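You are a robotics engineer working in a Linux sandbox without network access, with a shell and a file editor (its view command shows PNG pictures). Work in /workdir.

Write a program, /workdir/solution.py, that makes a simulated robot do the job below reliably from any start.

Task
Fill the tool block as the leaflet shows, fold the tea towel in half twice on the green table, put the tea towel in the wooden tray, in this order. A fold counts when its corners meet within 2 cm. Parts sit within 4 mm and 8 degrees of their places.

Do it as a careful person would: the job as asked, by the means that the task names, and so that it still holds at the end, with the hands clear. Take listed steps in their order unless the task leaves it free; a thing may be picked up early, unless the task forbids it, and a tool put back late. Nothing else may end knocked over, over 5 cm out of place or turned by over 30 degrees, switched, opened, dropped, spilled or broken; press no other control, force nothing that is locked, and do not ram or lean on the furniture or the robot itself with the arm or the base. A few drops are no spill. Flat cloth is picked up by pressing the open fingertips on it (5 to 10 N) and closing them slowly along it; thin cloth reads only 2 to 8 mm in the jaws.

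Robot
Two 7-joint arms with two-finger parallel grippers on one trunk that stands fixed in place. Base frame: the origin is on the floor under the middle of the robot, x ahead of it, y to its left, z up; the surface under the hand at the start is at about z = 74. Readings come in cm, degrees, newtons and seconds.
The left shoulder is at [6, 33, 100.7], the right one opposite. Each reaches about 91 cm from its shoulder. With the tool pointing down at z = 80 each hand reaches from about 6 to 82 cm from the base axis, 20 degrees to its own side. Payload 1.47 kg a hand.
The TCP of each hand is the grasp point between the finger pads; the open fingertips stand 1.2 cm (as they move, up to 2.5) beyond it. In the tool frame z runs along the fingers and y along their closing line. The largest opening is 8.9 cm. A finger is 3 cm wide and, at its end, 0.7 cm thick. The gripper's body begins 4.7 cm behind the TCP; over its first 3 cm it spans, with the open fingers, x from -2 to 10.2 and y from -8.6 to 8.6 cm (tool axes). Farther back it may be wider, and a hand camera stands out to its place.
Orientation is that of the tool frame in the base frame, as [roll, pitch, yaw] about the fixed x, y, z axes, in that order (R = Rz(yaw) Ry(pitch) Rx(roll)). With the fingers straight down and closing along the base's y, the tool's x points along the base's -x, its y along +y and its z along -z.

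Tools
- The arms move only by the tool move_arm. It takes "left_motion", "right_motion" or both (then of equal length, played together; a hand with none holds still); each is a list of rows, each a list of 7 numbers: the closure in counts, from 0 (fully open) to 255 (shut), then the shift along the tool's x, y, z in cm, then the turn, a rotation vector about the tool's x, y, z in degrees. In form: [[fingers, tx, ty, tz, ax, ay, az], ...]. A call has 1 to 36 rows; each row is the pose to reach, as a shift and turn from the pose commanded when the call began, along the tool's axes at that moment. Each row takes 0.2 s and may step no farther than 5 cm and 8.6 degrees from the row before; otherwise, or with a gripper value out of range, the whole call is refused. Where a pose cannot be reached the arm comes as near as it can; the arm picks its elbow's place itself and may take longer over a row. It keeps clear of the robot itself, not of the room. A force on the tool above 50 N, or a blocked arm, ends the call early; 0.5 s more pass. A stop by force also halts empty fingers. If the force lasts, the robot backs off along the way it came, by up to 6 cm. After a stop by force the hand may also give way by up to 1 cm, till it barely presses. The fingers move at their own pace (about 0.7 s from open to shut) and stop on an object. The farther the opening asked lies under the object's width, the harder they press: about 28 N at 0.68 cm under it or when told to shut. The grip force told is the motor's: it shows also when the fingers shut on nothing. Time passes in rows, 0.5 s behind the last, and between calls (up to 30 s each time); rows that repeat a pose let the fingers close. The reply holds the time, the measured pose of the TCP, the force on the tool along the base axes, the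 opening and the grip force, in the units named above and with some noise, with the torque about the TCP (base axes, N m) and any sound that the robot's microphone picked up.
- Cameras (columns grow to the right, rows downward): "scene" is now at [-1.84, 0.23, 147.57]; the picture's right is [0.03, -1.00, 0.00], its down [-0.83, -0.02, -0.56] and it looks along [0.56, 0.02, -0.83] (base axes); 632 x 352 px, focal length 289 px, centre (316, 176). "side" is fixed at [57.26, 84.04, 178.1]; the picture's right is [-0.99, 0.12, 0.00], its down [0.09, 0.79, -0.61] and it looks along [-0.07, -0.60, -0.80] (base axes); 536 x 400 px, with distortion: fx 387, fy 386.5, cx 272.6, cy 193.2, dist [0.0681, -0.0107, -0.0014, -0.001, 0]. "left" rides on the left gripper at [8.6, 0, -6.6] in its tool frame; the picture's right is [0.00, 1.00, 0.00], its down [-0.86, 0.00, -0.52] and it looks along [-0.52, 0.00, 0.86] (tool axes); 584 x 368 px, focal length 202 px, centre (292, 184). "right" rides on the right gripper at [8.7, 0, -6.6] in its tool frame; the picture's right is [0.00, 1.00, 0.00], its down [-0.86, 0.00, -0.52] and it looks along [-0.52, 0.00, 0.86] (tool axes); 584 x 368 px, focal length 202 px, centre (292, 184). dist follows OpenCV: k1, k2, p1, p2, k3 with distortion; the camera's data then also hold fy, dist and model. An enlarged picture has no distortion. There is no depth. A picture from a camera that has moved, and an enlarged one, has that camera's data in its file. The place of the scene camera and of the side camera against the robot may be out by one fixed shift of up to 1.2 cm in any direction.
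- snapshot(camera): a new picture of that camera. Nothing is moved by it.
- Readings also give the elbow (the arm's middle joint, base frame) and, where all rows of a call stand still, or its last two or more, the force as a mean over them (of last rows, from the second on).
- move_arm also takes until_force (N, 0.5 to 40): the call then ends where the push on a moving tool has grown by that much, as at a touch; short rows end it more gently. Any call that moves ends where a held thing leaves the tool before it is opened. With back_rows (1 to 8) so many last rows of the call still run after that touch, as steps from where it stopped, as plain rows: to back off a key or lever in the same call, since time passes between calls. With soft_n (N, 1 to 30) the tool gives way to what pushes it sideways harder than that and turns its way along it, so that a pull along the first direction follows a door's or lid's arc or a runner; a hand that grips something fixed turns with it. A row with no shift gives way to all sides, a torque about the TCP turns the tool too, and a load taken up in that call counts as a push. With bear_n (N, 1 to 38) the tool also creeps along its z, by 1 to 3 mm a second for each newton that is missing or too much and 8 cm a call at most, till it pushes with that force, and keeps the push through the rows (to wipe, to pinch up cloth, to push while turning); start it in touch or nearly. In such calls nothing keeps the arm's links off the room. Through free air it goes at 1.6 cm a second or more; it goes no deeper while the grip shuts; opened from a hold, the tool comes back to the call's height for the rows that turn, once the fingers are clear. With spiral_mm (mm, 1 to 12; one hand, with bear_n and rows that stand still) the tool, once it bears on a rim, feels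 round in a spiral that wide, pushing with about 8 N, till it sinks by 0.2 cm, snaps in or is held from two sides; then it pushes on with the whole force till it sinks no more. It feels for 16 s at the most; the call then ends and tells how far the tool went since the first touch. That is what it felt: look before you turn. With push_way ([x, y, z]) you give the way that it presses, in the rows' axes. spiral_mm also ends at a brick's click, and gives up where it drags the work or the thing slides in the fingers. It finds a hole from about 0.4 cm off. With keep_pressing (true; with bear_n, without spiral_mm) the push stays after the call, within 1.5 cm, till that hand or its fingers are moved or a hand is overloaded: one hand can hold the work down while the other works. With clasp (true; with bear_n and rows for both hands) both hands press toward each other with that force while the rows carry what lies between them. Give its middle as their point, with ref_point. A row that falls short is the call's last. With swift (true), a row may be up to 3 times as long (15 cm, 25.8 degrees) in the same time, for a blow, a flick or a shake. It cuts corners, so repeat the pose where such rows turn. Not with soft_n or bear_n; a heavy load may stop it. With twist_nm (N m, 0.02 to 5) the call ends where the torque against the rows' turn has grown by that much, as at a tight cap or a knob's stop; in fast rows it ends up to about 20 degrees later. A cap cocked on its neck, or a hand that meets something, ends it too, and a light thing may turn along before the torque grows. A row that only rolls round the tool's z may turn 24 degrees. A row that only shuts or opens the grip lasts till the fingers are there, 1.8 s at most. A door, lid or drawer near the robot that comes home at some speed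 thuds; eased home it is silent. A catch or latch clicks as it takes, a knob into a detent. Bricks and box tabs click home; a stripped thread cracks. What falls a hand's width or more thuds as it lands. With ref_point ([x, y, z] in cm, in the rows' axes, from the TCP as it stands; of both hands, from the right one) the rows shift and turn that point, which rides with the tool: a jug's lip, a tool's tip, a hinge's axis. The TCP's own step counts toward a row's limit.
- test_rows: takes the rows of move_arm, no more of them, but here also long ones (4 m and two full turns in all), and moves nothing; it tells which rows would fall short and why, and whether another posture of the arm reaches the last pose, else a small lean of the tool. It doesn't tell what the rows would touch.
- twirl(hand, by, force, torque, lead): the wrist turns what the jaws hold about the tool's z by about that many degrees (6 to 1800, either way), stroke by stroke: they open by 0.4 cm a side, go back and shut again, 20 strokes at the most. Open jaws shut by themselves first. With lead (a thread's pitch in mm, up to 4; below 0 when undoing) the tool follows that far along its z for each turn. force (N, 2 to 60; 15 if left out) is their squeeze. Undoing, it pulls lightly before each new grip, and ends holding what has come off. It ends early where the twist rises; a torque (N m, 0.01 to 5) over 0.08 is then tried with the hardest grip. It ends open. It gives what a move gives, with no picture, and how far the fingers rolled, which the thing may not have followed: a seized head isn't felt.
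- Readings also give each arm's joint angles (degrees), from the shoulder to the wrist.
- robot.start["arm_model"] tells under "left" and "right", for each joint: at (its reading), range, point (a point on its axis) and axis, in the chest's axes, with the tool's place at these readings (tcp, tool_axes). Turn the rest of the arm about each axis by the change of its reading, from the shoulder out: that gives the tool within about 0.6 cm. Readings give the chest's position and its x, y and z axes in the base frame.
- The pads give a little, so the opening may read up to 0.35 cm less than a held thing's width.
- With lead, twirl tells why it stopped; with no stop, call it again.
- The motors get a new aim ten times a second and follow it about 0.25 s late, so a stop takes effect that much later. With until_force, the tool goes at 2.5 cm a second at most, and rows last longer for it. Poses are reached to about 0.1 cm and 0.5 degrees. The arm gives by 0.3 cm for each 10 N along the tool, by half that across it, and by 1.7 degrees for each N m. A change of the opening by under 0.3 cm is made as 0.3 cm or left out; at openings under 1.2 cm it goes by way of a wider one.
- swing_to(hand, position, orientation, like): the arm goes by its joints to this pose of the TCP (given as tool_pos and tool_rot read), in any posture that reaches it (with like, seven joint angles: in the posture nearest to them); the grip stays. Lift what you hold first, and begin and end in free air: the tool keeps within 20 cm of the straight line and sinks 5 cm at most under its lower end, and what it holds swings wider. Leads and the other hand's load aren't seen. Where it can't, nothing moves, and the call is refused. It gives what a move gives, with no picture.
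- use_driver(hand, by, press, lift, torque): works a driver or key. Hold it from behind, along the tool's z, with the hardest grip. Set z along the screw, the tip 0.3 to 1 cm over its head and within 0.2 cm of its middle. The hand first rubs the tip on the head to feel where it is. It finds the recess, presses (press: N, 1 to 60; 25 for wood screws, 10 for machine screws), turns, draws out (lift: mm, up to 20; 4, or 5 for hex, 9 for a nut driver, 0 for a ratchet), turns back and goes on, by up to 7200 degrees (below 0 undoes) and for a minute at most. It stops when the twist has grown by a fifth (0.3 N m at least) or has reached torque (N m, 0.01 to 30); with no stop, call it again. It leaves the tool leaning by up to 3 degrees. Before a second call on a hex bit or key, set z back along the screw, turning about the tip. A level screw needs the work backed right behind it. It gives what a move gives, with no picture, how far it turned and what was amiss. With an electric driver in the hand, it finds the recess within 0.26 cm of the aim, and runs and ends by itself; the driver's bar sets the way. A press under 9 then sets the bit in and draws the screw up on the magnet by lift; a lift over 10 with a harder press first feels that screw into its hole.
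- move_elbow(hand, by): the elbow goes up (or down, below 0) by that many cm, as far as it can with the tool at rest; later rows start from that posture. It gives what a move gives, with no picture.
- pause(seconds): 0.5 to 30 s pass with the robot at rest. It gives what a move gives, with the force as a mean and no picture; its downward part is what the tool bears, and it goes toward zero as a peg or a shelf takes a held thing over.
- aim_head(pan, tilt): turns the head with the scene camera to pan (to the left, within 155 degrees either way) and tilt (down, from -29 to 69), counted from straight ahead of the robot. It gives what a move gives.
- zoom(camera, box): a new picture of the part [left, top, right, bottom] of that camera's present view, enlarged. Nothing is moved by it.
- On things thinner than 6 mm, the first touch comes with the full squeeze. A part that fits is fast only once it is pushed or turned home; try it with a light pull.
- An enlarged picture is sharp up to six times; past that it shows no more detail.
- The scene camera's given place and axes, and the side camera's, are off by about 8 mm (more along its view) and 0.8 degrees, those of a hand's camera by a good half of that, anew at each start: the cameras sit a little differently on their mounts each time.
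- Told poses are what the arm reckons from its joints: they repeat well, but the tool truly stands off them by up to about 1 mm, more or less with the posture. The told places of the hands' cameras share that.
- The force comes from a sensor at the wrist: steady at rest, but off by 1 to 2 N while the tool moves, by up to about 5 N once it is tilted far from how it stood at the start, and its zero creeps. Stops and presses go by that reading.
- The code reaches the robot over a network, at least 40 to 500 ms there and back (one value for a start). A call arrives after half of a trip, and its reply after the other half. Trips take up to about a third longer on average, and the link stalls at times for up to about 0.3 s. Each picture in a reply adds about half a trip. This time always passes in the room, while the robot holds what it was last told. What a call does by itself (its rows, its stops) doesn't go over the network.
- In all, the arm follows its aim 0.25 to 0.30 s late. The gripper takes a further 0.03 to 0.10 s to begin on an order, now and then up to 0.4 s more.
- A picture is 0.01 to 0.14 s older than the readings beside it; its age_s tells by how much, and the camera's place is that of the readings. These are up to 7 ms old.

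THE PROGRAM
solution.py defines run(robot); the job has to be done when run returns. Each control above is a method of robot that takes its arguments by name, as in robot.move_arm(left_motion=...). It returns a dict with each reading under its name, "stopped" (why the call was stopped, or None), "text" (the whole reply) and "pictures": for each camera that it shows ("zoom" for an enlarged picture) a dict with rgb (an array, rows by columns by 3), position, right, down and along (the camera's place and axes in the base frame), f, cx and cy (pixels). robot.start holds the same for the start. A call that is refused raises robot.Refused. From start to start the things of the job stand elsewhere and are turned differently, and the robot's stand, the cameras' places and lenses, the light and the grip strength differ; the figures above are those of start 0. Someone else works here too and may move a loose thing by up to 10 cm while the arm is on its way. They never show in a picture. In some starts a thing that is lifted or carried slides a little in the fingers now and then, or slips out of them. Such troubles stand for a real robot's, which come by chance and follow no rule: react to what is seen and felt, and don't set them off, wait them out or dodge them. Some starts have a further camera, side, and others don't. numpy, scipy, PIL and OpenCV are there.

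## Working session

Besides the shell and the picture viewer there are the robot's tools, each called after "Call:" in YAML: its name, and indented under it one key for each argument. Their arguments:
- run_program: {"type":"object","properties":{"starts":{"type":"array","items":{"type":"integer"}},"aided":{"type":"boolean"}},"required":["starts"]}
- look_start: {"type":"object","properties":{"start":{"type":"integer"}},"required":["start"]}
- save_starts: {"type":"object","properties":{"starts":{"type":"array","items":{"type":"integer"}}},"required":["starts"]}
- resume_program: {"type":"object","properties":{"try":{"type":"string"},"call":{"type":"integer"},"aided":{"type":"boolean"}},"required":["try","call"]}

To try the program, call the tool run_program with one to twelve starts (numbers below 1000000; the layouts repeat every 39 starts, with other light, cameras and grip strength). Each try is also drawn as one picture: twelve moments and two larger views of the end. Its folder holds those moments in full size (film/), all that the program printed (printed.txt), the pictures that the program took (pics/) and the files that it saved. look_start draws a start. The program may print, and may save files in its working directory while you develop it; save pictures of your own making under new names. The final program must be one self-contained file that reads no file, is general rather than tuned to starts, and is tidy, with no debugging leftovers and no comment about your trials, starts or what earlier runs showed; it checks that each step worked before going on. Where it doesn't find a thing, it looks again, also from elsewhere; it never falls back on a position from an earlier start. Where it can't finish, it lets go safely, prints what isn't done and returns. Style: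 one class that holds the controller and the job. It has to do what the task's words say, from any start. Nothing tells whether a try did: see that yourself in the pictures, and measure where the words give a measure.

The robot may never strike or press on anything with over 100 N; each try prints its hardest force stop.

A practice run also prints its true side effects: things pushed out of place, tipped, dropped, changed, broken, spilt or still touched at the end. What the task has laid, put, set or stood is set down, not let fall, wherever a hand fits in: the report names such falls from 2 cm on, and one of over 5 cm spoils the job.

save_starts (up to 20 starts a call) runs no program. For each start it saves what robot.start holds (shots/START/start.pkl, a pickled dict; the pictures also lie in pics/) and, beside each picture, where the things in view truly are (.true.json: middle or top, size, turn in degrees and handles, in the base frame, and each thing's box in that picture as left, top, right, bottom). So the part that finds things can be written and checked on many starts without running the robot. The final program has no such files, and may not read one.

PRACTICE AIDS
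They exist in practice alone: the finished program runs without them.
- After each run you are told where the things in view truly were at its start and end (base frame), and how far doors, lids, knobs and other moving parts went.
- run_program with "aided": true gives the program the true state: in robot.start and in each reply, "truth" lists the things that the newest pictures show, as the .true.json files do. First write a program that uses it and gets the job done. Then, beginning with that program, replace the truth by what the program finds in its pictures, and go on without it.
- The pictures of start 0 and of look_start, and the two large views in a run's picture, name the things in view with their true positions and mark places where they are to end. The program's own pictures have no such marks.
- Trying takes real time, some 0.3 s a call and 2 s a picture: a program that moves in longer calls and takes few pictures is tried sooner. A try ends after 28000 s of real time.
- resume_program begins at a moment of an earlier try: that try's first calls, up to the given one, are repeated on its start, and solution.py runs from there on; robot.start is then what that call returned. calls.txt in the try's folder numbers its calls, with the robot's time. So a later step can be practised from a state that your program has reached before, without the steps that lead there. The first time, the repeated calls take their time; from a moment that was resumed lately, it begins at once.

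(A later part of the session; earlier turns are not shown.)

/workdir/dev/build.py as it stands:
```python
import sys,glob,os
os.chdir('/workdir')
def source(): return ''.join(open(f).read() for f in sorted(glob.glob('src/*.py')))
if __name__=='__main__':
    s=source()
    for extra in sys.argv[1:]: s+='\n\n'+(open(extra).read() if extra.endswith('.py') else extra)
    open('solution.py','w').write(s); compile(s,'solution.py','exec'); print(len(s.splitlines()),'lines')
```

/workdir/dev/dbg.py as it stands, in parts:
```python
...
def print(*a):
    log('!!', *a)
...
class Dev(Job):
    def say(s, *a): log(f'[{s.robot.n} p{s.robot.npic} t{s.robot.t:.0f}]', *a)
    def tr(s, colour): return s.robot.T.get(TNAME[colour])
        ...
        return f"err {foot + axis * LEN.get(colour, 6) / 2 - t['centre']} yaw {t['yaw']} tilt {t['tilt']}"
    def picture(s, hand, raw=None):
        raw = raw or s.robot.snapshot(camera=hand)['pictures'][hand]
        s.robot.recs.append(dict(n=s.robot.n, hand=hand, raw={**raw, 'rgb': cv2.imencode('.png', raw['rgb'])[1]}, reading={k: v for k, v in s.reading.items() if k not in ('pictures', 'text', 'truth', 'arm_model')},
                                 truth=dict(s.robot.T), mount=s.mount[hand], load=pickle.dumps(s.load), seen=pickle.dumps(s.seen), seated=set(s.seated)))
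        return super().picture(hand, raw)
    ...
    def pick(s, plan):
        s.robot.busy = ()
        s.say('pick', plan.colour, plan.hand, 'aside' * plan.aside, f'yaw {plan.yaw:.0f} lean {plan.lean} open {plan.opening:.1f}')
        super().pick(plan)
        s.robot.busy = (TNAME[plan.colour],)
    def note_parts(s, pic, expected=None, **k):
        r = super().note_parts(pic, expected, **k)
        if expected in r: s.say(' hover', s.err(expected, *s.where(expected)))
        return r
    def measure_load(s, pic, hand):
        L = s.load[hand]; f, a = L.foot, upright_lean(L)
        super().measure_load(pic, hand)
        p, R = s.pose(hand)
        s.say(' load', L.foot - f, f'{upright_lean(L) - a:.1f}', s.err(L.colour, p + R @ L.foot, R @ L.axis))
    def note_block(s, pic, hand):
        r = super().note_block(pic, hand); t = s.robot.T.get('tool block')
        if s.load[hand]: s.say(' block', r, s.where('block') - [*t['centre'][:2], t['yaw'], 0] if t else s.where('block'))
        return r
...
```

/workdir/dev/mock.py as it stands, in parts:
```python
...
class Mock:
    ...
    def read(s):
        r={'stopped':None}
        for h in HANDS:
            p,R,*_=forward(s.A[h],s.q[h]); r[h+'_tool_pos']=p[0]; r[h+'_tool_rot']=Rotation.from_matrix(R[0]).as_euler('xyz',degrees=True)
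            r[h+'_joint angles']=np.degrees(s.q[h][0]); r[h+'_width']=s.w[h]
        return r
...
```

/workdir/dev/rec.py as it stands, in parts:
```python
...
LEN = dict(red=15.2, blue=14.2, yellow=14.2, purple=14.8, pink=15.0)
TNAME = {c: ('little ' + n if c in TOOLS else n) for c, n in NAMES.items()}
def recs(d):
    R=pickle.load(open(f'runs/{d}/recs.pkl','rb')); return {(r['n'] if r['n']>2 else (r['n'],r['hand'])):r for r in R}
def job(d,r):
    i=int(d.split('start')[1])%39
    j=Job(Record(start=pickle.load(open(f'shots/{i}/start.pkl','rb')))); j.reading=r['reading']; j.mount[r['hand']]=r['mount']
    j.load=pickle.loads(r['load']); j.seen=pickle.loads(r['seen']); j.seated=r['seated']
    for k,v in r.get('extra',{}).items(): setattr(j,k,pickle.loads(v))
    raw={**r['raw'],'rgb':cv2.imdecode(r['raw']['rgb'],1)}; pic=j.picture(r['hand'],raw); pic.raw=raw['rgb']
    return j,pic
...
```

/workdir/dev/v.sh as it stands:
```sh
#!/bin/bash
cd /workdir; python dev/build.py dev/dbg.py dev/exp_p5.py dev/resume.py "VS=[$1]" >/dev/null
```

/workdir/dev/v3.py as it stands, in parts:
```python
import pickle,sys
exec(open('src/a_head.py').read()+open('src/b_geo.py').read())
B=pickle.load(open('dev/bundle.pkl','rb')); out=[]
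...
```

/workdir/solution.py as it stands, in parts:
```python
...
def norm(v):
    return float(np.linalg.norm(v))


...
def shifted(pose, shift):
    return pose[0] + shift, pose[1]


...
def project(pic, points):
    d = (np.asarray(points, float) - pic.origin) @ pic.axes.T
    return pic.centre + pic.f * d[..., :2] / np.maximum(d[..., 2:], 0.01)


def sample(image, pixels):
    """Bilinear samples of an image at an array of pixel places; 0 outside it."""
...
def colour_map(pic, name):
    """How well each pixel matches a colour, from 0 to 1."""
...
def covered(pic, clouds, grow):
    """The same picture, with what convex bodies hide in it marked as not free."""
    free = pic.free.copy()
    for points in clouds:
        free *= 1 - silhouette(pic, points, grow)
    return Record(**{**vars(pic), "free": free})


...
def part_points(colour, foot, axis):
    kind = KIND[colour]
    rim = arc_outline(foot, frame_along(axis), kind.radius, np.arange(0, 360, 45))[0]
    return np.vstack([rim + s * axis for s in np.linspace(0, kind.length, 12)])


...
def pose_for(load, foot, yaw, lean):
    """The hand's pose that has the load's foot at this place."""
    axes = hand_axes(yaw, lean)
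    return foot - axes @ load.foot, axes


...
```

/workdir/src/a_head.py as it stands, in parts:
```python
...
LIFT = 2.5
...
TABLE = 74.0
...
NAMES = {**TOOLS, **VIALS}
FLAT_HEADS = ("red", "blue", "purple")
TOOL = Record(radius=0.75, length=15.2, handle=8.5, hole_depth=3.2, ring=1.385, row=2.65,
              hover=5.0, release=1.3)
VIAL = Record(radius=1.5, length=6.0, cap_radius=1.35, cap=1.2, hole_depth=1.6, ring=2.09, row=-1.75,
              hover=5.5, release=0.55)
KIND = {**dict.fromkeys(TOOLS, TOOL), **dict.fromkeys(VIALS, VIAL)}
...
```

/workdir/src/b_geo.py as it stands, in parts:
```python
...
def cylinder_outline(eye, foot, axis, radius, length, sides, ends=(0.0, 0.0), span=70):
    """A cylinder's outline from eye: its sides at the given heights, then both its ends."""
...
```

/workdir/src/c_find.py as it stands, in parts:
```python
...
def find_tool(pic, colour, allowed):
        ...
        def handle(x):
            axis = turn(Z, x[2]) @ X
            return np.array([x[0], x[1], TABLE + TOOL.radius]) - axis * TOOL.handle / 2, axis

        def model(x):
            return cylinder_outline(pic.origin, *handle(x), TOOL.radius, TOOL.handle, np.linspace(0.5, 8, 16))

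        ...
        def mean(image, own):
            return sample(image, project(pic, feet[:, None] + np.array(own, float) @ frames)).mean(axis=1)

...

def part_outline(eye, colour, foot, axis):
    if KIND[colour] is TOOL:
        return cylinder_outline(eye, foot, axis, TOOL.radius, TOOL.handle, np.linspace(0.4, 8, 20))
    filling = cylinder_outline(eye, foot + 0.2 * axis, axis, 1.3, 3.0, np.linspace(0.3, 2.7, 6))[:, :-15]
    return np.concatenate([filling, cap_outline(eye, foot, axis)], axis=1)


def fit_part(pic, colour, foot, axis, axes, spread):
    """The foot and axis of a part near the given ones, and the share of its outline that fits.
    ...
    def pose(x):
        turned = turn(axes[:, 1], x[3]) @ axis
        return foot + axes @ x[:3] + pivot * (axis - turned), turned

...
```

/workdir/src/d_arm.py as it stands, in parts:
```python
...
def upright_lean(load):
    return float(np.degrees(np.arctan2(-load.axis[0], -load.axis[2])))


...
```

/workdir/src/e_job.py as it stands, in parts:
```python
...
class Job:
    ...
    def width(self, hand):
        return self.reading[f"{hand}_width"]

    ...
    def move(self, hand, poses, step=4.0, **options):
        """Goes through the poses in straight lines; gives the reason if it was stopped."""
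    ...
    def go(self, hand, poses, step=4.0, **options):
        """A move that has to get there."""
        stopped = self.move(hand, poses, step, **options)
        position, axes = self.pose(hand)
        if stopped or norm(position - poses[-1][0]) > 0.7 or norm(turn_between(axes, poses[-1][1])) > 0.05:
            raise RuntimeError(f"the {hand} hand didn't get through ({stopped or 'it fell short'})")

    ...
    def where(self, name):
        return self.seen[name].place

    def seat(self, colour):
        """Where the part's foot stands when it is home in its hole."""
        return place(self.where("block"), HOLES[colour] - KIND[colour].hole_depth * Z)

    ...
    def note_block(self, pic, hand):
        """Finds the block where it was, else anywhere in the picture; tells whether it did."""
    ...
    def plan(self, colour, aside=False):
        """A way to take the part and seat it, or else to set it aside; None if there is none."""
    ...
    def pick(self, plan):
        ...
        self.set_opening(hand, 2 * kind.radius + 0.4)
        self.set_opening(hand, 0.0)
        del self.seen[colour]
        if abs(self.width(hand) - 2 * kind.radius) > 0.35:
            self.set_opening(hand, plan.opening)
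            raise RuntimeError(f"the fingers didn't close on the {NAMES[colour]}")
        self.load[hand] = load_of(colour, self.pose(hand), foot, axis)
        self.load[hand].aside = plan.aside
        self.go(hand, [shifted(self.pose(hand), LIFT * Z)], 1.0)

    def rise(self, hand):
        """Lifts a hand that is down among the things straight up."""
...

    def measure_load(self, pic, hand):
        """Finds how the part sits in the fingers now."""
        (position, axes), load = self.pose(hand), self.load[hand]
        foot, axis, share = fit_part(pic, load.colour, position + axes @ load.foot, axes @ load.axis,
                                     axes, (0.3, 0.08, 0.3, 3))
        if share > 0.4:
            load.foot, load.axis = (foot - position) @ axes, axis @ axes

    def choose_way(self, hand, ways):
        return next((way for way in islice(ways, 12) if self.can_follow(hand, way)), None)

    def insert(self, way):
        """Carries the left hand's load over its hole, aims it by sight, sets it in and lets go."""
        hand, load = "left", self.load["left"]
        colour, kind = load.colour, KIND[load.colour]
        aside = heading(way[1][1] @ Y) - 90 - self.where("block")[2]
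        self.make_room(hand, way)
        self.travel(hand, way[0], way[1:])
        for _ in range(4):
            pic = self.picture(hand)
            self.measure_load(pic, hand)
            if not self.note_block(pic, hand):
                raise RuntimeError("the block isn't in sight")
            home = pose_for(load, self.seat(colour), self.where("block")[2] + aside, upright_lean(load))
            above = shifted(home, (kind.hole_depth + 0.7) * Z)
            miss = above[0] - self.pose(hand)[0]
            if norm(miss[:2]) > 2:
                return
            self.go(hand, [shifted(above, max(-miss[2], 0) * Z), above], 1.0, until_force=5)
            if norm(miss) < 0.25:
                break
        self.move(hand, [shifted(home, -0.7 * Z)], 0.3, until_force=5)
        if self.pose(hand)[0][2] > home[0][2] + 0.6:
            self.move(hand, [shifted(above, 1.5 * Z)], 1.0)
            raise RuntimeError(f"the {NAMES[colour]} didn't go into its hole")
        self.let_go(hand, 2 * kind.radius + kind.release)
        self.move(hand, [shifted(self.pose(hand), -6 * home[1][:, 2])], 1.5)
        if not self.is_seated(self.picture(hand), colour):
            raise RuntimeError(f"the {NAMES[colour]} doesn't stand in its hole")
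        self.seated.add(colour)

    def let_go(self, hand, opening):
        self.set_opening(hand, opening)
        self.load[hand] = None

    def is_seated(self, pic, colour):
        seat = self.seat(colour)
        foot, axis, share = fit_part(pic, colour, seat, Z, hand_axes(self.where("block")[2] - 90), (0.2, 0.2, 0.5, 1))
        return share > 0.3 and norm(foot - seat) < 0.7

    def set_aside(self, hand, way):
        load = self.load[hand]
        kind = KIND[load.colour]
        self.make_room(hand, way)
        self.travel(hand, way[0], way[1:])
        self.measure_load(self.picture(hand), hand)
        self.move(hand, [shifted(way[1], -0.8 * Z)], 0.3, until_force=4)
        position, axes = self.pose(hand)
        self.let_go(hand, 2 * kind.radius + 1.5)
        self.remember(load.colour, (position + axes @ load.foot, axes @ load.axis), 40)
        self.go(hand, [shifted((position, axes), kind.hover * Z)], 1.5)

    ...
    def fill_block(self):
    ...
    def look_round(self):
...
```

```bash
cd /workdir && ls runs | tr '\n' ' '; echo; cat runs/010_start0/log.txt | cut -c1-170 | head -80; cat dev/lg.sh; cat dev/rec.py
```

```text
003_start0 004_start0 005_start0 006_start0 007_start0 007_start1 008_start0 009_start0 010_start0 010_start1 011_start1 011_start11 011_start3 011_start7 012_start1 012_start11 012_start3 013_start0 013_start1 013_start11 013_start13 013_start3 013_start9 014_start0 014_start1 014_start10 014_start11 014_start3 014_start4 015_start0 015_start1 015_start10 015_start11 015_start3 015_start4 016_start0 016_start1 016_start10 016_start11 016_start3 016_start4 017_start0 017_start1 017_start10 017_start11 017_start19 017_start21 017_start3 017_start30 017_start31 017_start36 017_start4 018_start0 018_start1 018_start10 018_start11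 018_start21 018_start3 019_start0 019_start1 019_start10 019_start11 019_start21 019_start3 020_start0 020_start11 020_start3 020_start31 020_start36 020_start4 021_start0 021_start11 021_start3 021_start31 021_start36 021_start4 022_start3900 022_start3901 022_start3904 022_start3911 022_start3931 022_start3936 023_start3911 024_start3911 025_start3901 026_start3911 027_start3911 028_start3911 029_start3911 030_start3911 031_start7800 031_start7801 031_start7804 031_start7810 031_start7830 031_start7831 
[10 p3 t16]  swing right [-1.  0.  0.  0.  0. -0. -0.]
[17 p6 t29] mounts [ 0.09  0.17  0.93  0.03 -0.03 -0.23] [ 0.34 -0.03 -0.72 -0.    0.02 -0.09] missing []
[17 p6 t29] pick pink left  yaw 77 lean -35 open 2.8
[20 p6 t36]  swing left [-0.  1. -1.  0.  1. -1. -1.]
[22 p7 t39]  hover err [-0.14  0.02  0.05] yaw 167.0 tilt 90
   [25] stopped: stopped in row 9 (left hand): the force on the tool changed by as much as was asked; the commanded pose now lies on the row's line, as far along as the t
   [29] truth moved little dibber [50.5, 32.6, 74.7] -> [50.5, 32.6, 77.3] 168.0 90
[31 p8 t57]  load [ 0.   -0.06 -0.18] 1.3 err [-0.02 -0.08  0.07] yaw 88.0 tilt 1
[31 p8 t57]  block True [-0.03  0.01 -0.63  0.02]
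[33 p9 t61]  load [ 0.3   0.02 -0.38] 3.9 err [ 0.08 -0.05  0.03] yaw 88.0 tilt 2
[33 p9 t61]  block True [-0.   -0.01 -0.66 -0.01]
   [35] stopped: stopped in row 5 (left hand): the force on the tool changed by as much as was asked; the commanded pose now lies on the row's line, as far along as the t
!! Trying again: the dibber didn't go into its hole.
   [37] truth moved folded yellow t-shirt [51.5, 76.8, 77.1] -> [51.8, 77.2, 75.0] -91.0 0
   [38] truth moved folded yellow t-shirt [51.8, 77.2, 75.0] -> [51.5, 76.8, 77.1] -89.0 0
   [38] truth moved folded yellow t-shirt [51.5, 76.8, 77.1] -> [51.8, 77.2, 75.0] -91.0 0
[38 p10 t72]  load [-0.13  0.13 -0.22] 4.7 err [-0.06  0.26 -0.53] yaw -180.0 tilt 85
   [39] truth moved folded yellow t-shirt [51.8, 77.2, 75.0] -> [51.5, 76.8, 77.1] -89.0 0
   [39] truth moved folded yellow t-shirt [51.5, 76.8, 77.1] -> [51.8, 77.2, 75.0] -91.0 0
   [39] stopped: stopped in row 13 (left hand): the force on the tool changed by as much as was asked; the commanded pose now lies on the row's line, as far along as the 
[39 p10 t76]  let go at [-8.19 -1.9   0.09]
   [40] truth moved folded yellow t-shirt [51.8, 77.2, 75.0] -> [51.5, 76.8, 77.1] -89.0 0
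   [40] truth moved folded yellow t-shirt [51.5, 76.8, 77.1] -> [51.8, 77.2, 75.0] -91.0 0
   [41] truth moved folded yellow t-shirt [51.8, 77.2, 75.0] -> [51.5, 76.8, 77.1] -89.0 0
   [41] truth moved folded yellow t-shirt [51.5, 76.8, 77.1] -> [51.8, 77.2, 75.0] -91.0 0
[41 p10 t80] pick pink left  yaw 90 lean -47 open 3.4
   [42] truth moved folded yellow t-shirt [51.8, 77.2, 75.0] -> [51.5, 76.8, 77.1] -89.0 0
   [42] truth moved folded yellow t-shirt [51.5, 76.8, 77.1] -> [51.8, 77.2, 75.0] -91.0 0
   [43] truth moved folded yellow t-shirt [51.8, 77.2, 75.0] -> [51.5, 76.8, 77.1] -89.0 0
   [43] truth moved folded yellow t-shirt [51.5, 76.8, 77.1] -> [51.8, 77.2, 75.0] -91.0 0
   [44] truth moved folded yellow t-shirt [51.8, 77.2, 75.0] -> [51.5, 76.8, 77.1] -89.0 0
   [44] truth moved folded yellow t-shirt [51.5, 76.8, 77.1] -> [51.8, 77.2, 75.0] -91.0 0
[44 p11 t83]  hover err [-0.06  0.02  0.05] yaw 180.0 tilt 90
   [45] truth moved folded yellow t-shirt [51.8, 77.2, 75.0] -> [51.5, 76.8, 77.1] -89.0 0
   [45] truth moved folded yellow t-shirt [51.5, 76.8, 77.1] -> [51.8, 77.2, 75.0] -91.0 0
   [46] truth moved folded yellow t-shirt [51.8, 77.2, 75.0] -> [51.5, 76.8, 77.1] -89.0 0
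   [46] truth moved folded yellow t-shirt [51.5, 76.8, 77.1] -> [51.8, 77.2, 75.0] -91.0 0
   [47] truth moved folded yellow t-shirt [51.8, 77.2, 75.0] -> [51.5, 76.8, 77.1] -89.0 0
   [47] truth moved folded yellow t-shirt [51.5, 76.8, 77.1] -> [51.8, 77.2, 75.0] -91.0 0
   [47] stopped: stopped in row 9 (left hand): the force on the tool changed by as much as was asked; the commanded pose now lies on the row's line, as far along as the t
   [48] truth moved folded yellow t-shirt [51.8, 77.2, 75.0] -> [51.5, 76.8, 77.1] -89.0 0
   [48] truth moved folded yellow t-shirt [51.5, 76.8, 77.1] -> [51.8, 77.2, 75.0] -91.0 0
   [49] truth moved folded yellow t-shirt [51.8, 77.2, 75.0] -> [51.5, 76.8, 77.1] -89.0 0
   [49] truth moved folded yellow t-shirt [51.5, 76.8, 77.1] -> [51.8, 77.2, 75.0] -91.0 0
   [50] truth moved folded yellow t-shirt [51.8, 77.2, 75.0] -> [51.5, 76.8, 77.1] -89.0 0
   [50] truth moved folded yellow t-shirt [51.5, 76.8, 77.1] -> [51.8, 77.2, 75.0] -91.0 0
   [51] truth moved little dibber [48.9, 48.5, 74.7] -> [49.0, 48.5, 77.2] -180.0 90
   [51] truth moved folded yellow t-shirt [51.8, 77.2, 75.0] -> [51.5, 76.8, 77.1] -89.0 0
   [51] truth moved folded yellow t-shirt [51.5, 76.8, 77.1] -> [51.8, 77.2, 75.0] -91.0 0
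[53 p12 t102]  load [-0.02 -0.07  0.03] -1.1 err [-0.09 -0.13  0.02] yaw 88.0 tilt 1
[53 p12 t102]  block True [-0.03 -0.02 -0.6  -0.02]
[55 p13 t106]  load [-0.09 -0.05  0.02] -0.1 err [-0.06 -0.12 -0.  ] yaw 88.0 tilt 1
[55 p13 t106]  block True [ 0.02 -0.03 -0.61 -0.  ]
   [57] truth moved folded yellow t-shirt [51.8, 77.2, 75.0] -> [51.5, 76.8, 77.1] -89.0 0
   [57] stopped: stopped in row 16 (left hand): the force on the tool changed by as much as was asked; the commanded pose now lies on the row's line, as far along as the 
[57 p13 t112]  let go at [ 0.07 -0.03  0.03]
[60 p14 t116]  seated True err [0.03 0.04 0.  ] yaw 88.0 tilt 0 dyaw -1
[60 p14 t116] pick yellow left  yaw 89 lean -47 open 3.4
[63 p15 t123]  hover err [-0.15  0.03  0.05] yaw -180.0 tilt 90
   [66] stopped: stopped in row 9 (left hand): the force on the tool changed by as much as was asked; the commanded pose now lies on the row's line, as far along as the t
   [70] truth moved little tamper [45.2, 33.1, 74.7] -> [45.1, 33.1, 77.3] -180.0 90
[72 p16 t143]  load [-0.06 -0.01  0.1 ] -1.8 err [-0.18 -0.01 -0.03] yaw 88.0 tilt 0
[72 p16 t143]  block True [ 0.01 -0.02 -0.55 -0.  ]
[74 p17 t146]  load [ 0.01 -0.   -0.07] 2.2 err [ 0.09 -0.02  0.03] yaw 88.0 tilt 2
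[74 p17 t146]  block True [ 0.03  0.01 -0.5  -0.01]
[76 p18 t149]  load [ 0.04 -0.02 -0.08] 1.6 err [ 0.19 -0.04  0.07] yaw 88.0 tilt 0
[76 p18 t149]  block True [ 0.01 -0.02 -0.54  0.01]
   [78] stopped: stopped in row 16 (left hand): the force on the tool changed by as much as was asked; the commanded pose now lies on the row's line, as far along as the 
[78 p18 t155]  let go at [ 0.07 -0.03  0.03]
[81 p19 t159]  seated True err [-0.04 -0.05 -0.  ] yaw 88.0 tilt 0 dyaw -1
[81 p19 t159] pick red left  yaw 96 lean -47 open 3.4
[84 p20 t166]  hover err [-0.14 -0.02  0.05] yaw -174.0 tilt 90
   [87] stopped: stopped in row 8 (left hand): the force on the tool changed by as much as was asked; the commanded pose now lies on the row's line, as far along as the t
   [91] truth moved little spade [40.9, 30.8, 74.7] -> [40.9, 30.7, 77.3] -173.0 90
[93 p21 t185]  load [-0.14 -0.1  -0.02] -1.7 err [-0.18 -0.1   0.02] yaw 89.0 tilt 1
[93 p21 t185]  block True [ 0.02  0.01 -0.53 -0.  ]
[95 p22 t189]  load [0.09 0.05 0.04] 0.9 err [-0.11 -0.01  0.06] yaw 88.0 tilt 2
[95 p22 t189]  block True [ 0.04  0.   -0.53  0.03]
   [97] stopped: stopped in row 16 (left hand): the force on the tool changed by as much as was asked; the commanded pose now lies on the row's line, as far along as the 
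[97 p22 t195]  let go at [0.07 0.01 0.01]
#!/bin/bash
# compact log view: lg.sh dir [from-call] [to-call]
grep -v -e t-shirt -e 'as much as was asked' $1/log.txt | awk -v a=${2:-0} -v b=${3:-99999} '{ if (match($0,/\[[0-9]+/)==1 || match($0,/^   \[[0-9]+/)==1) { s=$0; sub(/^ *\[/,"",s); n=s+0 } if (n>=a && n<=b) print }' | sed -E 's/ +/ /g; s/\[ /[/g; s/ \]/]/g; s/ p[0-9]+ t[0-9]+\]/]/; s/truth moved/TM/; s/little //; s/([ \[-])0\./\1./g'
import sys,pickle
sys.path.insert(0,'/workdir/dev'); from build import source
exec(source())
np.set_printoptions(precision=2,suppress=True,linewidth=200)
LEN = dict(red=15.2, blue=14.2, yellow=14.2, purple=14.8, pink=15.0)
TNAME = {c: ('little ' + n if c in TOOLS else n) for c, n in NAMES.items()}
def recs(d):
    R=pickle.load(open(f'runs/{d}/recs.pkl','rb')); return {(r['n'] if r['n']>2 else (r['n'],r['hand'])):r for r in R}
def job(d,r):
    i=int(d.split('start')[1])%39
    j=Job(Record(start=pickle.load(open(f'shots/{i}/start.pkl','rb')))); j.reading=r['reading']; j.mount[r['hand']]=r['mount']
    j.load=pickle.loads(r['load']); j.seen=pickle.loads(r['seen']); j.seated=r['seated']
    for k,v in r.get('extra',{}).items(): setattr(j,k,pickle.loads(v))
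    raw={**r['raw'],'rgb':cv2.imdecode(r['raw']['rgb'],1)}; pic=j.picture(r['hand'],raw); pic.raw=raw['rgb']
    return j,pic
def true_part(r,c):
    t=r['truth'][TNAME[c]]
    if t['tilt']>45:
        u=turn(Z,t['yaw']-90)@X; return t['centre']-u*LEN.get(c,6)/2+Z*.05*(c in TOOLS),u
    return t['centre']-Z*LEN.get(c,6)/2,Z
def crop(pic,centre,half,k,marks=()):
    u,v=np.round(centre).astype(int); M=np.array([[k,0,k*(half-u)],[0,k,k*(half-v)]],float)
    im=cv2.warpAffine(pic.raw,M,(2*half*k,2*half*k),flags=cv2.INTER_CUBIC)
    for pts,col in marks:
        for p in project(pic,pts): cv2.circle(im,tuple(np.round((M@[*p,1])*16).astype(int)),16,col,-1,cv2.LINE_AA,4)
    return im
def show(ims,cols=3):
    h=max(i.shape[0] for i in ims); w=max(i.shape[1] for i in ims)
    ims=[cv2.copyMakeBorder(i,0,h-i.shape[0],0,w-i.shape[1],0) for i in ims]; ims+=[0*ims[0]]*(-len(ims)%cols)
    cv2.imwrite('view/a.png',np.vstack([np.hstack(ims[i:i+cols]) for i in range(0,len(ims),cols)])[...,::-1])
```

```bash
cd /workdir && export OMP_NUM_THREADS=1 OPENBLAS_NUM_THREADS=1 && python - <<'E'
import re
p='src/a_head.py'; s=open(p).read()
s=s.replace("TOOL = Record(radius=0.75, length=15.2, handle=8.5,","TOOL = Record(radius=0.75, outline=0.79, length=15.2, handle=8.4,").replace("cap_radius=1.35","cap_radius=1.37")
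open(p,'w').write(s)
p='src/c_find.py'; s=open(p).read()
s=s.replace("cylinder_outline(pic.origin, *handle(x), TOOL.radius,","cylinder_outline(pic.origin, *handle(x), TOOL.outline,").replace("cylinder_outline(eye, foot, axis, TOOL.radius, TOOL.handle","cylinder_outline(eye, foot, axis, TOOL.outline, TOOL.handle")
s=s.replace("foot + 0.2 * axis, axis, 1.3, 3.0","foot + 0.28 * axis, axis, 1.33, 3.0")
open(p,'w').write(s)
E
cat > /tmp/a.py <<'E'
exec(open('dev/rec.py').read())
ims=[]
for d in ('010_start0','010_start1'):
    R=recs(d); last=None
    for n,r in R.items():
        L=pickle.loads(r['load'])[r['hand']]
        if not L: last=None; continue
        j,pic=job(d,r); p,A=j.pose(r['hand'])
        if last is None or last.colour!=L.colour: last=L
        L=last
        t=r['truth'][TNAME[L.colour]]; ln=LEN.get(L.colour,6)
        f0,a0=p+A@L.foot,A@L.axis
        f,a,sh=fit_part(pic,L.colour,f0,a0,A,(0.5,0.1,0.5,0.01))
        print(d,n,L.colour,f'lean {upright_lean(L):.0f} tilt {t["tilt"]} prior err',f0+a0*ln/2-t['centre'],'fit err',f+a*ln/2-t['centre'],f'{sh:.2f}')
        if len(ims)<0: pass
E
python /tmp/a.py
```

```text
010_start0 31 pink lean 55 tilt 1 prior err [-0.04 -0.02 -0.03] fit err [-0.01 -0.08  0.06] 0.61
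010_start0 33 pink lean 55 tilt 2 prior err [ 0.03 -0.01 -0.01] fit err [-0.09 -0.06  0.01] 0.47
010_start0 38 pink lean 55 tilt 85 prior err [0.04 0.02 0.  ] fit err [ 0.08  0.14 -0.06] 0.61
010_start0 53 pink lean 43 tilt 1 prior err [ 0.03 -0.06  0.03] fit err [ 0.07 -0.11  0.13] 0.61
010_start0 55 pink lean 43 tilt 1 prior err [-0.   -0.   -0.04] fit err [ 0.06 -0.09  0.07] 0.54
010_start0 72 yellow lean 43 tilt 0 prior err [-0.06 -0.01  0.01] fit err [ 0.03 -0.01  0.05] 0.57
010_start0 74 yellow lean 43 tilt 2 prior err [-0.01 -0.    0.02] fit err [ 0.1  -0.    0.06] 0.51
010_start0 76 yellow lean 43 tilt 0 prior err [-0.02  0.    0.03] fit err [ 0.09 -0.01  0.09] 0.54
010_start0 93 red lean 43 tilt 1 prior err [-0.03  0.   -0.08] fit err [ 0.06 -0.08 -0.01] 0.63
010_start0 95 red lean 43 tilt 2 prior err [-0.04  0.04  0.04] fit err [ 0.04 -0.01  0.13] 0.59
010_start0 112 purple lean 43 tilt 1 prior err [-0.01 -0.04  0.01] fit err [ 0.05 -0.09  0.09] 0.61
010_start0 114 purple lean 43 tilt 1 prior err [-0.02  0.04 -0.01] fit err [ 0.04 -0.02  0.07] 0.59
010_start0 131 blue lean 43 tilt 1 prior err [-0.06  0.02  0.05] fit err [ 0.04 -0.07  0.09] 0.60
010_start0 133 blue lean 43 tilt 1 prior err [-0.06  0.03  0.02] fit err [ 0.04 -0.05  0.06] 0.60
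010_start0 149 brown lean -0 tilt 0 prior err [-0.04  0.06  0.01] fit err [-0.    0.05 -0.04] 0.51
010_start0 151 brown lean -0 tilt 0 prior err [-0.12  0.03 -0.04] fit err [-0.44  0.09  0.22] 0.22
010_start0 208 grey lean 0 tilt 0 prior err [-0.08  0.01 -0.06] fit err [ 0.02  0.   -0.11] 0.30
010_start0 210 grey lean 0 tilt 0 prior err [-0.02  0.   -0.06] fit err [-0.57 -0.01  0.47] 0.27
010_start0 215 grey lean 0 tilt 0 prior err [-0.03  0.03 -0.04] fit err [ 0.06  0.02 -0.11] 0.29
010_start0 217 grey lean 0 tilt 0 prior err [-0.07 -0.    0.02] fit err [-0.62 -0.02  0.55] 0.29
010_start0 222 grey lean 0 tilt 0 prior err [-0.07  0.    0.02] fit err [ 0.02 -0.01 -0.03] 0.33
010_start0 224 grey lean 0 tilt 0 prior err [-0.12 -0.02 -0.02] fit err [-0.61 -0.05  0.35] 0.27
010_start0 229 grey lean 0 tilt 0 prior err [-0.06  0.   -0.02] fit err [ 0.04 -0.   -0.07] 0.30
010_start0 231 grey lean 0 tilt 0 prior err [-0.04  0.05 -0.01] fit err [-0.58  0.04  0.51] 0.25
010_start0 236 grey lean 0 tilt 0 prior err [-0.04  0.06  0.02] fit err [ 0.05  0.07 -0.04] 0.33
010_start0 238 grey lean 0 tilt 0 prior err [-0.01 -0.01  0.02] fit err [-0.4  -0.09  0.37] 0.25
010_start0 243 grey lean 0 tilt 0 prior err [-0.12  0.02 -0.02] fit err [-0.02  0.02 -0.08] 0.30
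010_start0 245 grey lean 0 tilt 0 prior err [-0.05 -0.02 -0.05] fit err [-0.46 -0.1   0.4 ] 0.21
010_start0 250 grey lean 0 tilt 0 prior err [-0.07  0.01  0.01] fit err [ 0.03  0.01 -0.05] 0.29
010_start0 252 grey lean 0 tilt 0 prior err [-0.11  0.02 -0.  ] fit err [-0.77  0.03  0.71] 0.29
010_start0 290 black lean 15 tilt 0 prior err [ 0.05  0.08 -0.02] fit err [ 0.03  0.07 -0.05] 0.52
010_start0 292 black lean 15 tilt 1 prior err [ 0.06 -0.03 -0.  ] fit err [0.71 0.   0.39] 0.43
010_start0 309 white lean 48 tilt 0 prior err [-0.09  0.05 -0.02] fit err [ 0.03  0.08 -0.09] 0.49
010_start0 324 white lean -0 tilt 0 prior err [-0.05 -0.04 -0.04] fit err [ 0.03 -0.05 -0.13] 0.29
010_start0 326 white lean -0 tilt 0 prior err [ 0.    0.05 -0.02] fit err [-0.25  0.02 -0.57] 0.24
010_start0 343 orange lean 40 tilt 0 prior err [-0.16  0.06  0.04] fit err [-0.11  0.03 -0.02] 0.71
010_start0 356 orange lean -0 tilt 0 prior err [-0.03  0.01  0.03] fit err [ 0.02  0.01 -0.02] 0.49
010_start0 358 orange lean -0 tilt 0 prior err [-0.06 -0.05 -0.05] fit err [-0.42 -0.    0.13] 0.48
010_start1 29 yellow lean 43 tilt 0 prior err [-0.04  0.06  0.13] fit err [0.13 0.06 0.11] 0.51
010_start1 31 yellow lean 43 tilt 2 prior err [-0.03  0.07  0.05] fit err [0.06 0.09 0.03] 0.43
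010_start1 49 pink lean 43 tilt 0 prior err [-0.01  0.06  0.15] fit err [0.09 0.13 0.14] 0.54
010_start1 51 pink lean 43 tilt 3 prior err [-0.01  0.04  0.15] fit err [0.1  0.06 0.13] 0.51
010_start1 74 red lean 43 tilt 0 prior err [-0.02  0.07  0.12] fit err [0.11 0.05 0.09] 0.49
010_start1 76 red lean 43 tilt 1 prior err [0.01 0.07 0.1 ] fit err [0.19 0.07 0.07] 0.40
010_start1 92 purple lean 43 tilt 1 prior err [-0.02  0.    0.04] fit err [ 0.1  -0.    0.03] 0.63
010_start1 94 purple lean 43 tilt 4 prior err [ 0.03 -0.02  0.06] fit err [ 0.17 -0.02  0.04] 0.59
010_start1 99 purple lean 43 tilt 2 prior err [0.12 0.03 0.06] fit err [ 0.41 -0.06 -0.  ] 0.21
010_start1 101 purple lean 43 tilt 2 prior err [0.06 0.05 0.08] fit err [ 0.54 -0.03  0.02] 0.23
010_start1 103 purple lean 43 tilt 2 prior err [0.06 0.05 0.16] fit err [ 0.5  -0.04  0.09] 0.23
010_start1 105 purple lean 43 tilt 2 prior err [ 0.1  -0.02  0.08] fit err [ 0.61 -0.1   0.02] 0.26
010_start1 107 purple lean 43 tilt 2 prior err [ 0.05 -0.01  0.08] fit err [ 0.6  -0.09  0.02] 0.26
010_start1 109 purple lean 43 tilt 2 prior err [0.07 0.03 0.07] fit err [ 0.59 -0.05  0.  ] 0.26
010_start1 111 purple lean 43 tilt 2 prior err [0.09 0.04 0.14] fit err [ 0.44 -0.06  0.07] 0.24
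010_start1 113 purple lean 43 tilt 2 prior err [0.05 0.02 0.09] fit err [ 1.27 -0.04  0.04] 0.43
010_start1 115 purple lean 43 tilt 2 prior err [0.07 0.06 0.13] fit err [1.04 0.01 0.07] 0.40
010_start1 117 purple lean 43 tilt 8 prior err [0.05 0.   0.07] fit err [ 0.59 -0.07 -0.06] 0.56
010_start1 119 purple lean 43 tilt 7 prior err [0.06 0.04 0.04] fit err [ 0.55 -0.12 -0.08] 0.50
010_start1 124 purple lean 43 tilt 4 prior err [0.12 0.02 0.09] fit err [ 1.1  -0.17 -0.15] 0.23
010_start1 126 purple lean 43 tilt 4 prior err [0.11 0.   0.1 ] fit err [ 1.06 -0.19 -0.13] 0.26
010_start1 128 purple lean 43 tilt 4 prior err [0.12 0.01 0.18] fit err [ 1.61 -0.23 -0.05] 0.33
010_start1 130 purple lean 43 tilt 4 prior err [0.08 0.08 0.09] fit err [ 1.61 -0.18 -0.22] 0.41
010_start1 132 purple lean 43 tilt 4 prior err [0.1  0.01 0.14] fit err [ 1.35 -0.2  -0.15] 0.41
010_start1 134 purple lean 43 tilt 7 prior err [0.08 0.03 0.16] fit err [ 1.16 -0.15 -0.21] 0.63
010_start1 136 purple lean 43 tilt 9 prior err [0.17 0.07 0.12] fit err [ 1.21 -0.13 -0.25] 0.57
010_start1 141 purple lean 43 tilt 8 prior err [0.12 0.04 0.14] fit err [ 1.3  -0.15 -0.32] 0.50
010_start1 143 purple lean 43 tilt 10 prior err [ 0.1  -0.02  0.09] fit err [ 1.23 -0.23 -0.38] 0.54
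010_start1 145 purple lean 43 tilt 12 prior err [ 0.14 -0.02  0.06] fit err [ 1.14 -0.23 -0.31] 0.50
010_start1 151 purple lean 43 tilt 103 prior err [ 0.05  0.11 -0.16] fit err [ 0.07 -0.34 -1.17] 0.64
010_start1 169 purple lean 43 tilt 0 prior err [-0.03  0.06  0.03] fit err [0.11 0.1  0.02] 0.59
010_start1 171 purple lean 43 tilt 1 prior err [-0.01  0.06  0.06] fit err [0.13 0.09 0.06] 0.53
010_start1 188 blue lean 43 tilt 1 prior err [-0.02  0.04  0.1 ] fit err [0.08 0.09 0.09] 0.53
010_start1 190 blue lean 43 tilt 2 prior err [-0.06  0.08  0.1 ] fit err [0.06 0.11 0.06] 0.51
010_start1 208 white lean 15 tilt 0 prior err [0.01 0.06 0.23] fit err [-0.01  0.07  0.03] 0.65
010_start1 210 white lean 15 tilt 0 prior err [0.01 0.06 0.16] fit err [-0.02  0.06 -0.05] 0.71
010_start1 225 brown lean 15 tilt 0 prior err [-0.08  0.11  0.04] fit err [ 0.1   0.07 -0.01] 0.60
010_start1 227 brown lean 15 tilt 0 prior err [-0.14  0.05  0.05] fit err [-0.11  0.05  0.09] 0.41
010_start1 243 orange lean -0 tilt 0 prior err [-0.07  0.05  0.42] fit err [-0.03  0.05  0.03] 0.52
010_start1 245 orange lean -0 tilt 0 prior err [-0.05  0.08  0.35] fit err [-0.01  0.1  -0.05] 0.52
010_start1 267 grey lean 30 tilt 0 prior err [-0.22  0.15  0.32] fit err [-0.08  0.11  0.05] 0.49
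010_start1 269 grey lean 30 tilt 0 prior err [-0.23  0.11  0.25] fit err [-0.04  0.13 -0.03] 0.67
010_start1 285 black lean 40 tilt 0 prior err [-0.28  0.08 -0.05] fit err [ 0.01  0.06 -0.08] 0.65
010_start1 287 black lean 40 tilt 1 prior err [-0.32  0.08 -0.04] fit err [-0.52  0.18 -0.1 ] 0.56
010_start1 289 black lean 40 tilt 3 prior err [-0.28  0.1   0.02] fit err [-0.01  0.07  0.01] 0.73
```

```bash
cd /workdir && python - <<'E'
p='src/a_head.py'; s=open(p).read()
s=s.replace("outline=0.79","outline=0.77")
open(p,'w').write(s)
p='src/e_job.py'; s=open(p).read()
a=s.index("    def measure_load("); b=s.index("    def choose_way(")
s=s[:a]+'''    def measure_load(self, pic, hand):
        """Looks whether the part sits in the fingers as it was taken, and notes where it has slid to."""
        (position, axes), load = self.pose(hand), self.load[hand]
        foot, axis = position + axes @ load.foot, axes @ load.axis
        clouds = [part_points(colour, self.seat(colour), Z) for colour in self.seated]
        pic = covered(pic, [c[(c - pic.origin) @ pic.axes[2] < (foot - pic.origin) @ pic.axes[2]] for c in clouds], 0.4)
        found, _, share = fit_part(pic, load.colour, foot, axis, axes, (0.5, 0.1, 0.5, 0.01))
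        if share > 0.28:
            load.foot = load.foot + (found - foot) @ axes * (1 if norm(found - foot) > 0.2 else 0.3)

'''+s[b:]
a=s.index("        for _ in range(4):\n            pic = self.picture(hand)\n            self.measure_load"); b=s.index("        self.let_go(hand, 2 * kind.radius + kind.release)")
s=s[:a]+'''        for look in range(4):
            pic = self.picture(hand)
            if not look:
                self.measure_load(pic, hand)
            if not self.note_block(pic, hand):
                raise RuntimeError("the block isn't in sight")
            home = pose_for(load, self.seat(colour), self.where("block")[2] + aside, upright_lean(load))
            above = shifted(home, (kind.hole_depth + 0.7) * Z)
            miss = above[0] - self.pose(hand)[0]
            if norm(miss[:2]) > 2:
                return
            self.go(hand, [shifted(above, max(-miss[2], 0) * Z), above], 1.0, until_force=5)
            if norm(miss) < 0.25:
                break
        self.set_in(hand, home)
'''+s[b:]
a=s.index("    def let_go(")
s=s[:a]+'''    def set_in(self, hand, home):
        """Lowers the load into its hole; where it meets the rim, the hand feels round for the hole."""
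        colour = self.load[hand].colour
        rim = home[0][2] + KIND[colour].hole_depth
        self.move(hand, [shifted(home, -0.7 * Z)], 0.3, until_force=5)
        if self.pose(hand)[0][2] > home[0][2] + 0.6:
            self.send({hand: [self.pose(hand)] * 3}, bear_n=8, spiral_mm=6, push_way=(-Z @ self.pose(hand)[1]).tolist())
        if self.pose(hand)[0][2] > rim - 0.8:
            self.move(hand, [shifted(self.pose(hand), 3 * Z)], 0.5)
            raise RuntimeError(f"the {NAMES[colour]} didn't go into its hole")

'''+s[a:]
a=s.index("    def is_seated("); b=s.index("    def set_aside(")
s=s[:a]+'''    def is_seated(self, pic, colour):
        return shows_part(pic, colour, self.seat(colour), Z)

'''+s[b:]
s=s.replace('''        self.go(hand, [shifted(self.pose(hand), LIFT * Z)], 1.0)
''','''        self.go(hand, [shifted(self.pose(hand), LIFT * Z)], 1.0)
        self.measure_load(self.picture(hand), hand)
''')
open(p,'w').write(s)
p='src/c_find.py'; s=open(p).read()
a=s.index("def part_outline(")
s=s[:a]+'''def shows_part(pic, colour, foot, axis):
    """Whether the picture shows the part's colour where its handle or cap should be."""
    heights = np.linspace(4.2, 7.8, 7) if KIND[colour] is TOOL else np.linspace(5.2, 6.2, 5)
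    pixels = project(pic, foot + np.outer(heights, axis))
    shown = sample(pic.free, pixels) > 0.99
    return shown.sum() > 1 and sample(colour_map(pic, colour), pixels)[shown].mean() > 0.35


'''+s[a:]
open(p,'w').write(s)
p='dev/dbg.py'; s=open(p).read()
s=s.replace('''    def picture(s, hand, raw=None):''','''    inhand = {}
    def send(s, paths, **o):
        r = super().send(paths, **o)
        if 'spiral_mm' in o: s.say(' SPIRAL', s.reading['text'][:260].replace('\\n', ' '))
        for h, L in s.load.items():
            t = L and s.tr(L.colour)
            if t:
                p, R = s.pose(h); c = (t['centre'] - p) @ R; o = s.inhand.get(h)
                if o and o[0] is L and norm(c - o[1]) > 0.25:
                    s.say(' SLID', L.colour, 'hand', c - o[1], 'base', R @ (c - o[1]), 'tilt', t['tilt'], f'exp {np.degrees(np.arccos((R @ L.axis)[2])):.0f}', 'w', s.width(h), 'h', f'{p[2] - TABLE:.0f}')
                    o = None
                if not o or o[0] is not L: s.inhand[h] = (L, c)
        return r
    def picture(s, hand, raw=None):''',1)
s=s.replace('''f'{upright_lean(L) - a:.1f}', ''','')
s=s.replace("        if s.load[hand]: s.say(' block', r,","        if s.load[hand] and (not r or not t or norm((s.where('block')[:2] - t['centre'][:2])) > 0.12): s.say(' block', r,")
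s=s.replace("        s.robot.busy = ()\n","        s.robot.busy = ()\n").replace("        super().pick(plan)\n        s.robot.busy = (TNAME[plan.colour],)","        super().pick(plan)")
s=s.replace("        if expected in r: s.say(' hover',","        if expected in r: s.robot.busy = (TNAME[expected],)\n        if expected in r: s.say(' hover',")
open(p,'w').write(s)
E
cat > dev/exp_b.py <<'E'
def MAIN(job):
    job.look_round(); job.fill_block()
E
python dev/build.py dev/dbg.py dev/exp_b.py && python -c "import ast;ast.parse(open('solution.py').read())"
```

```text
1790 lines
```

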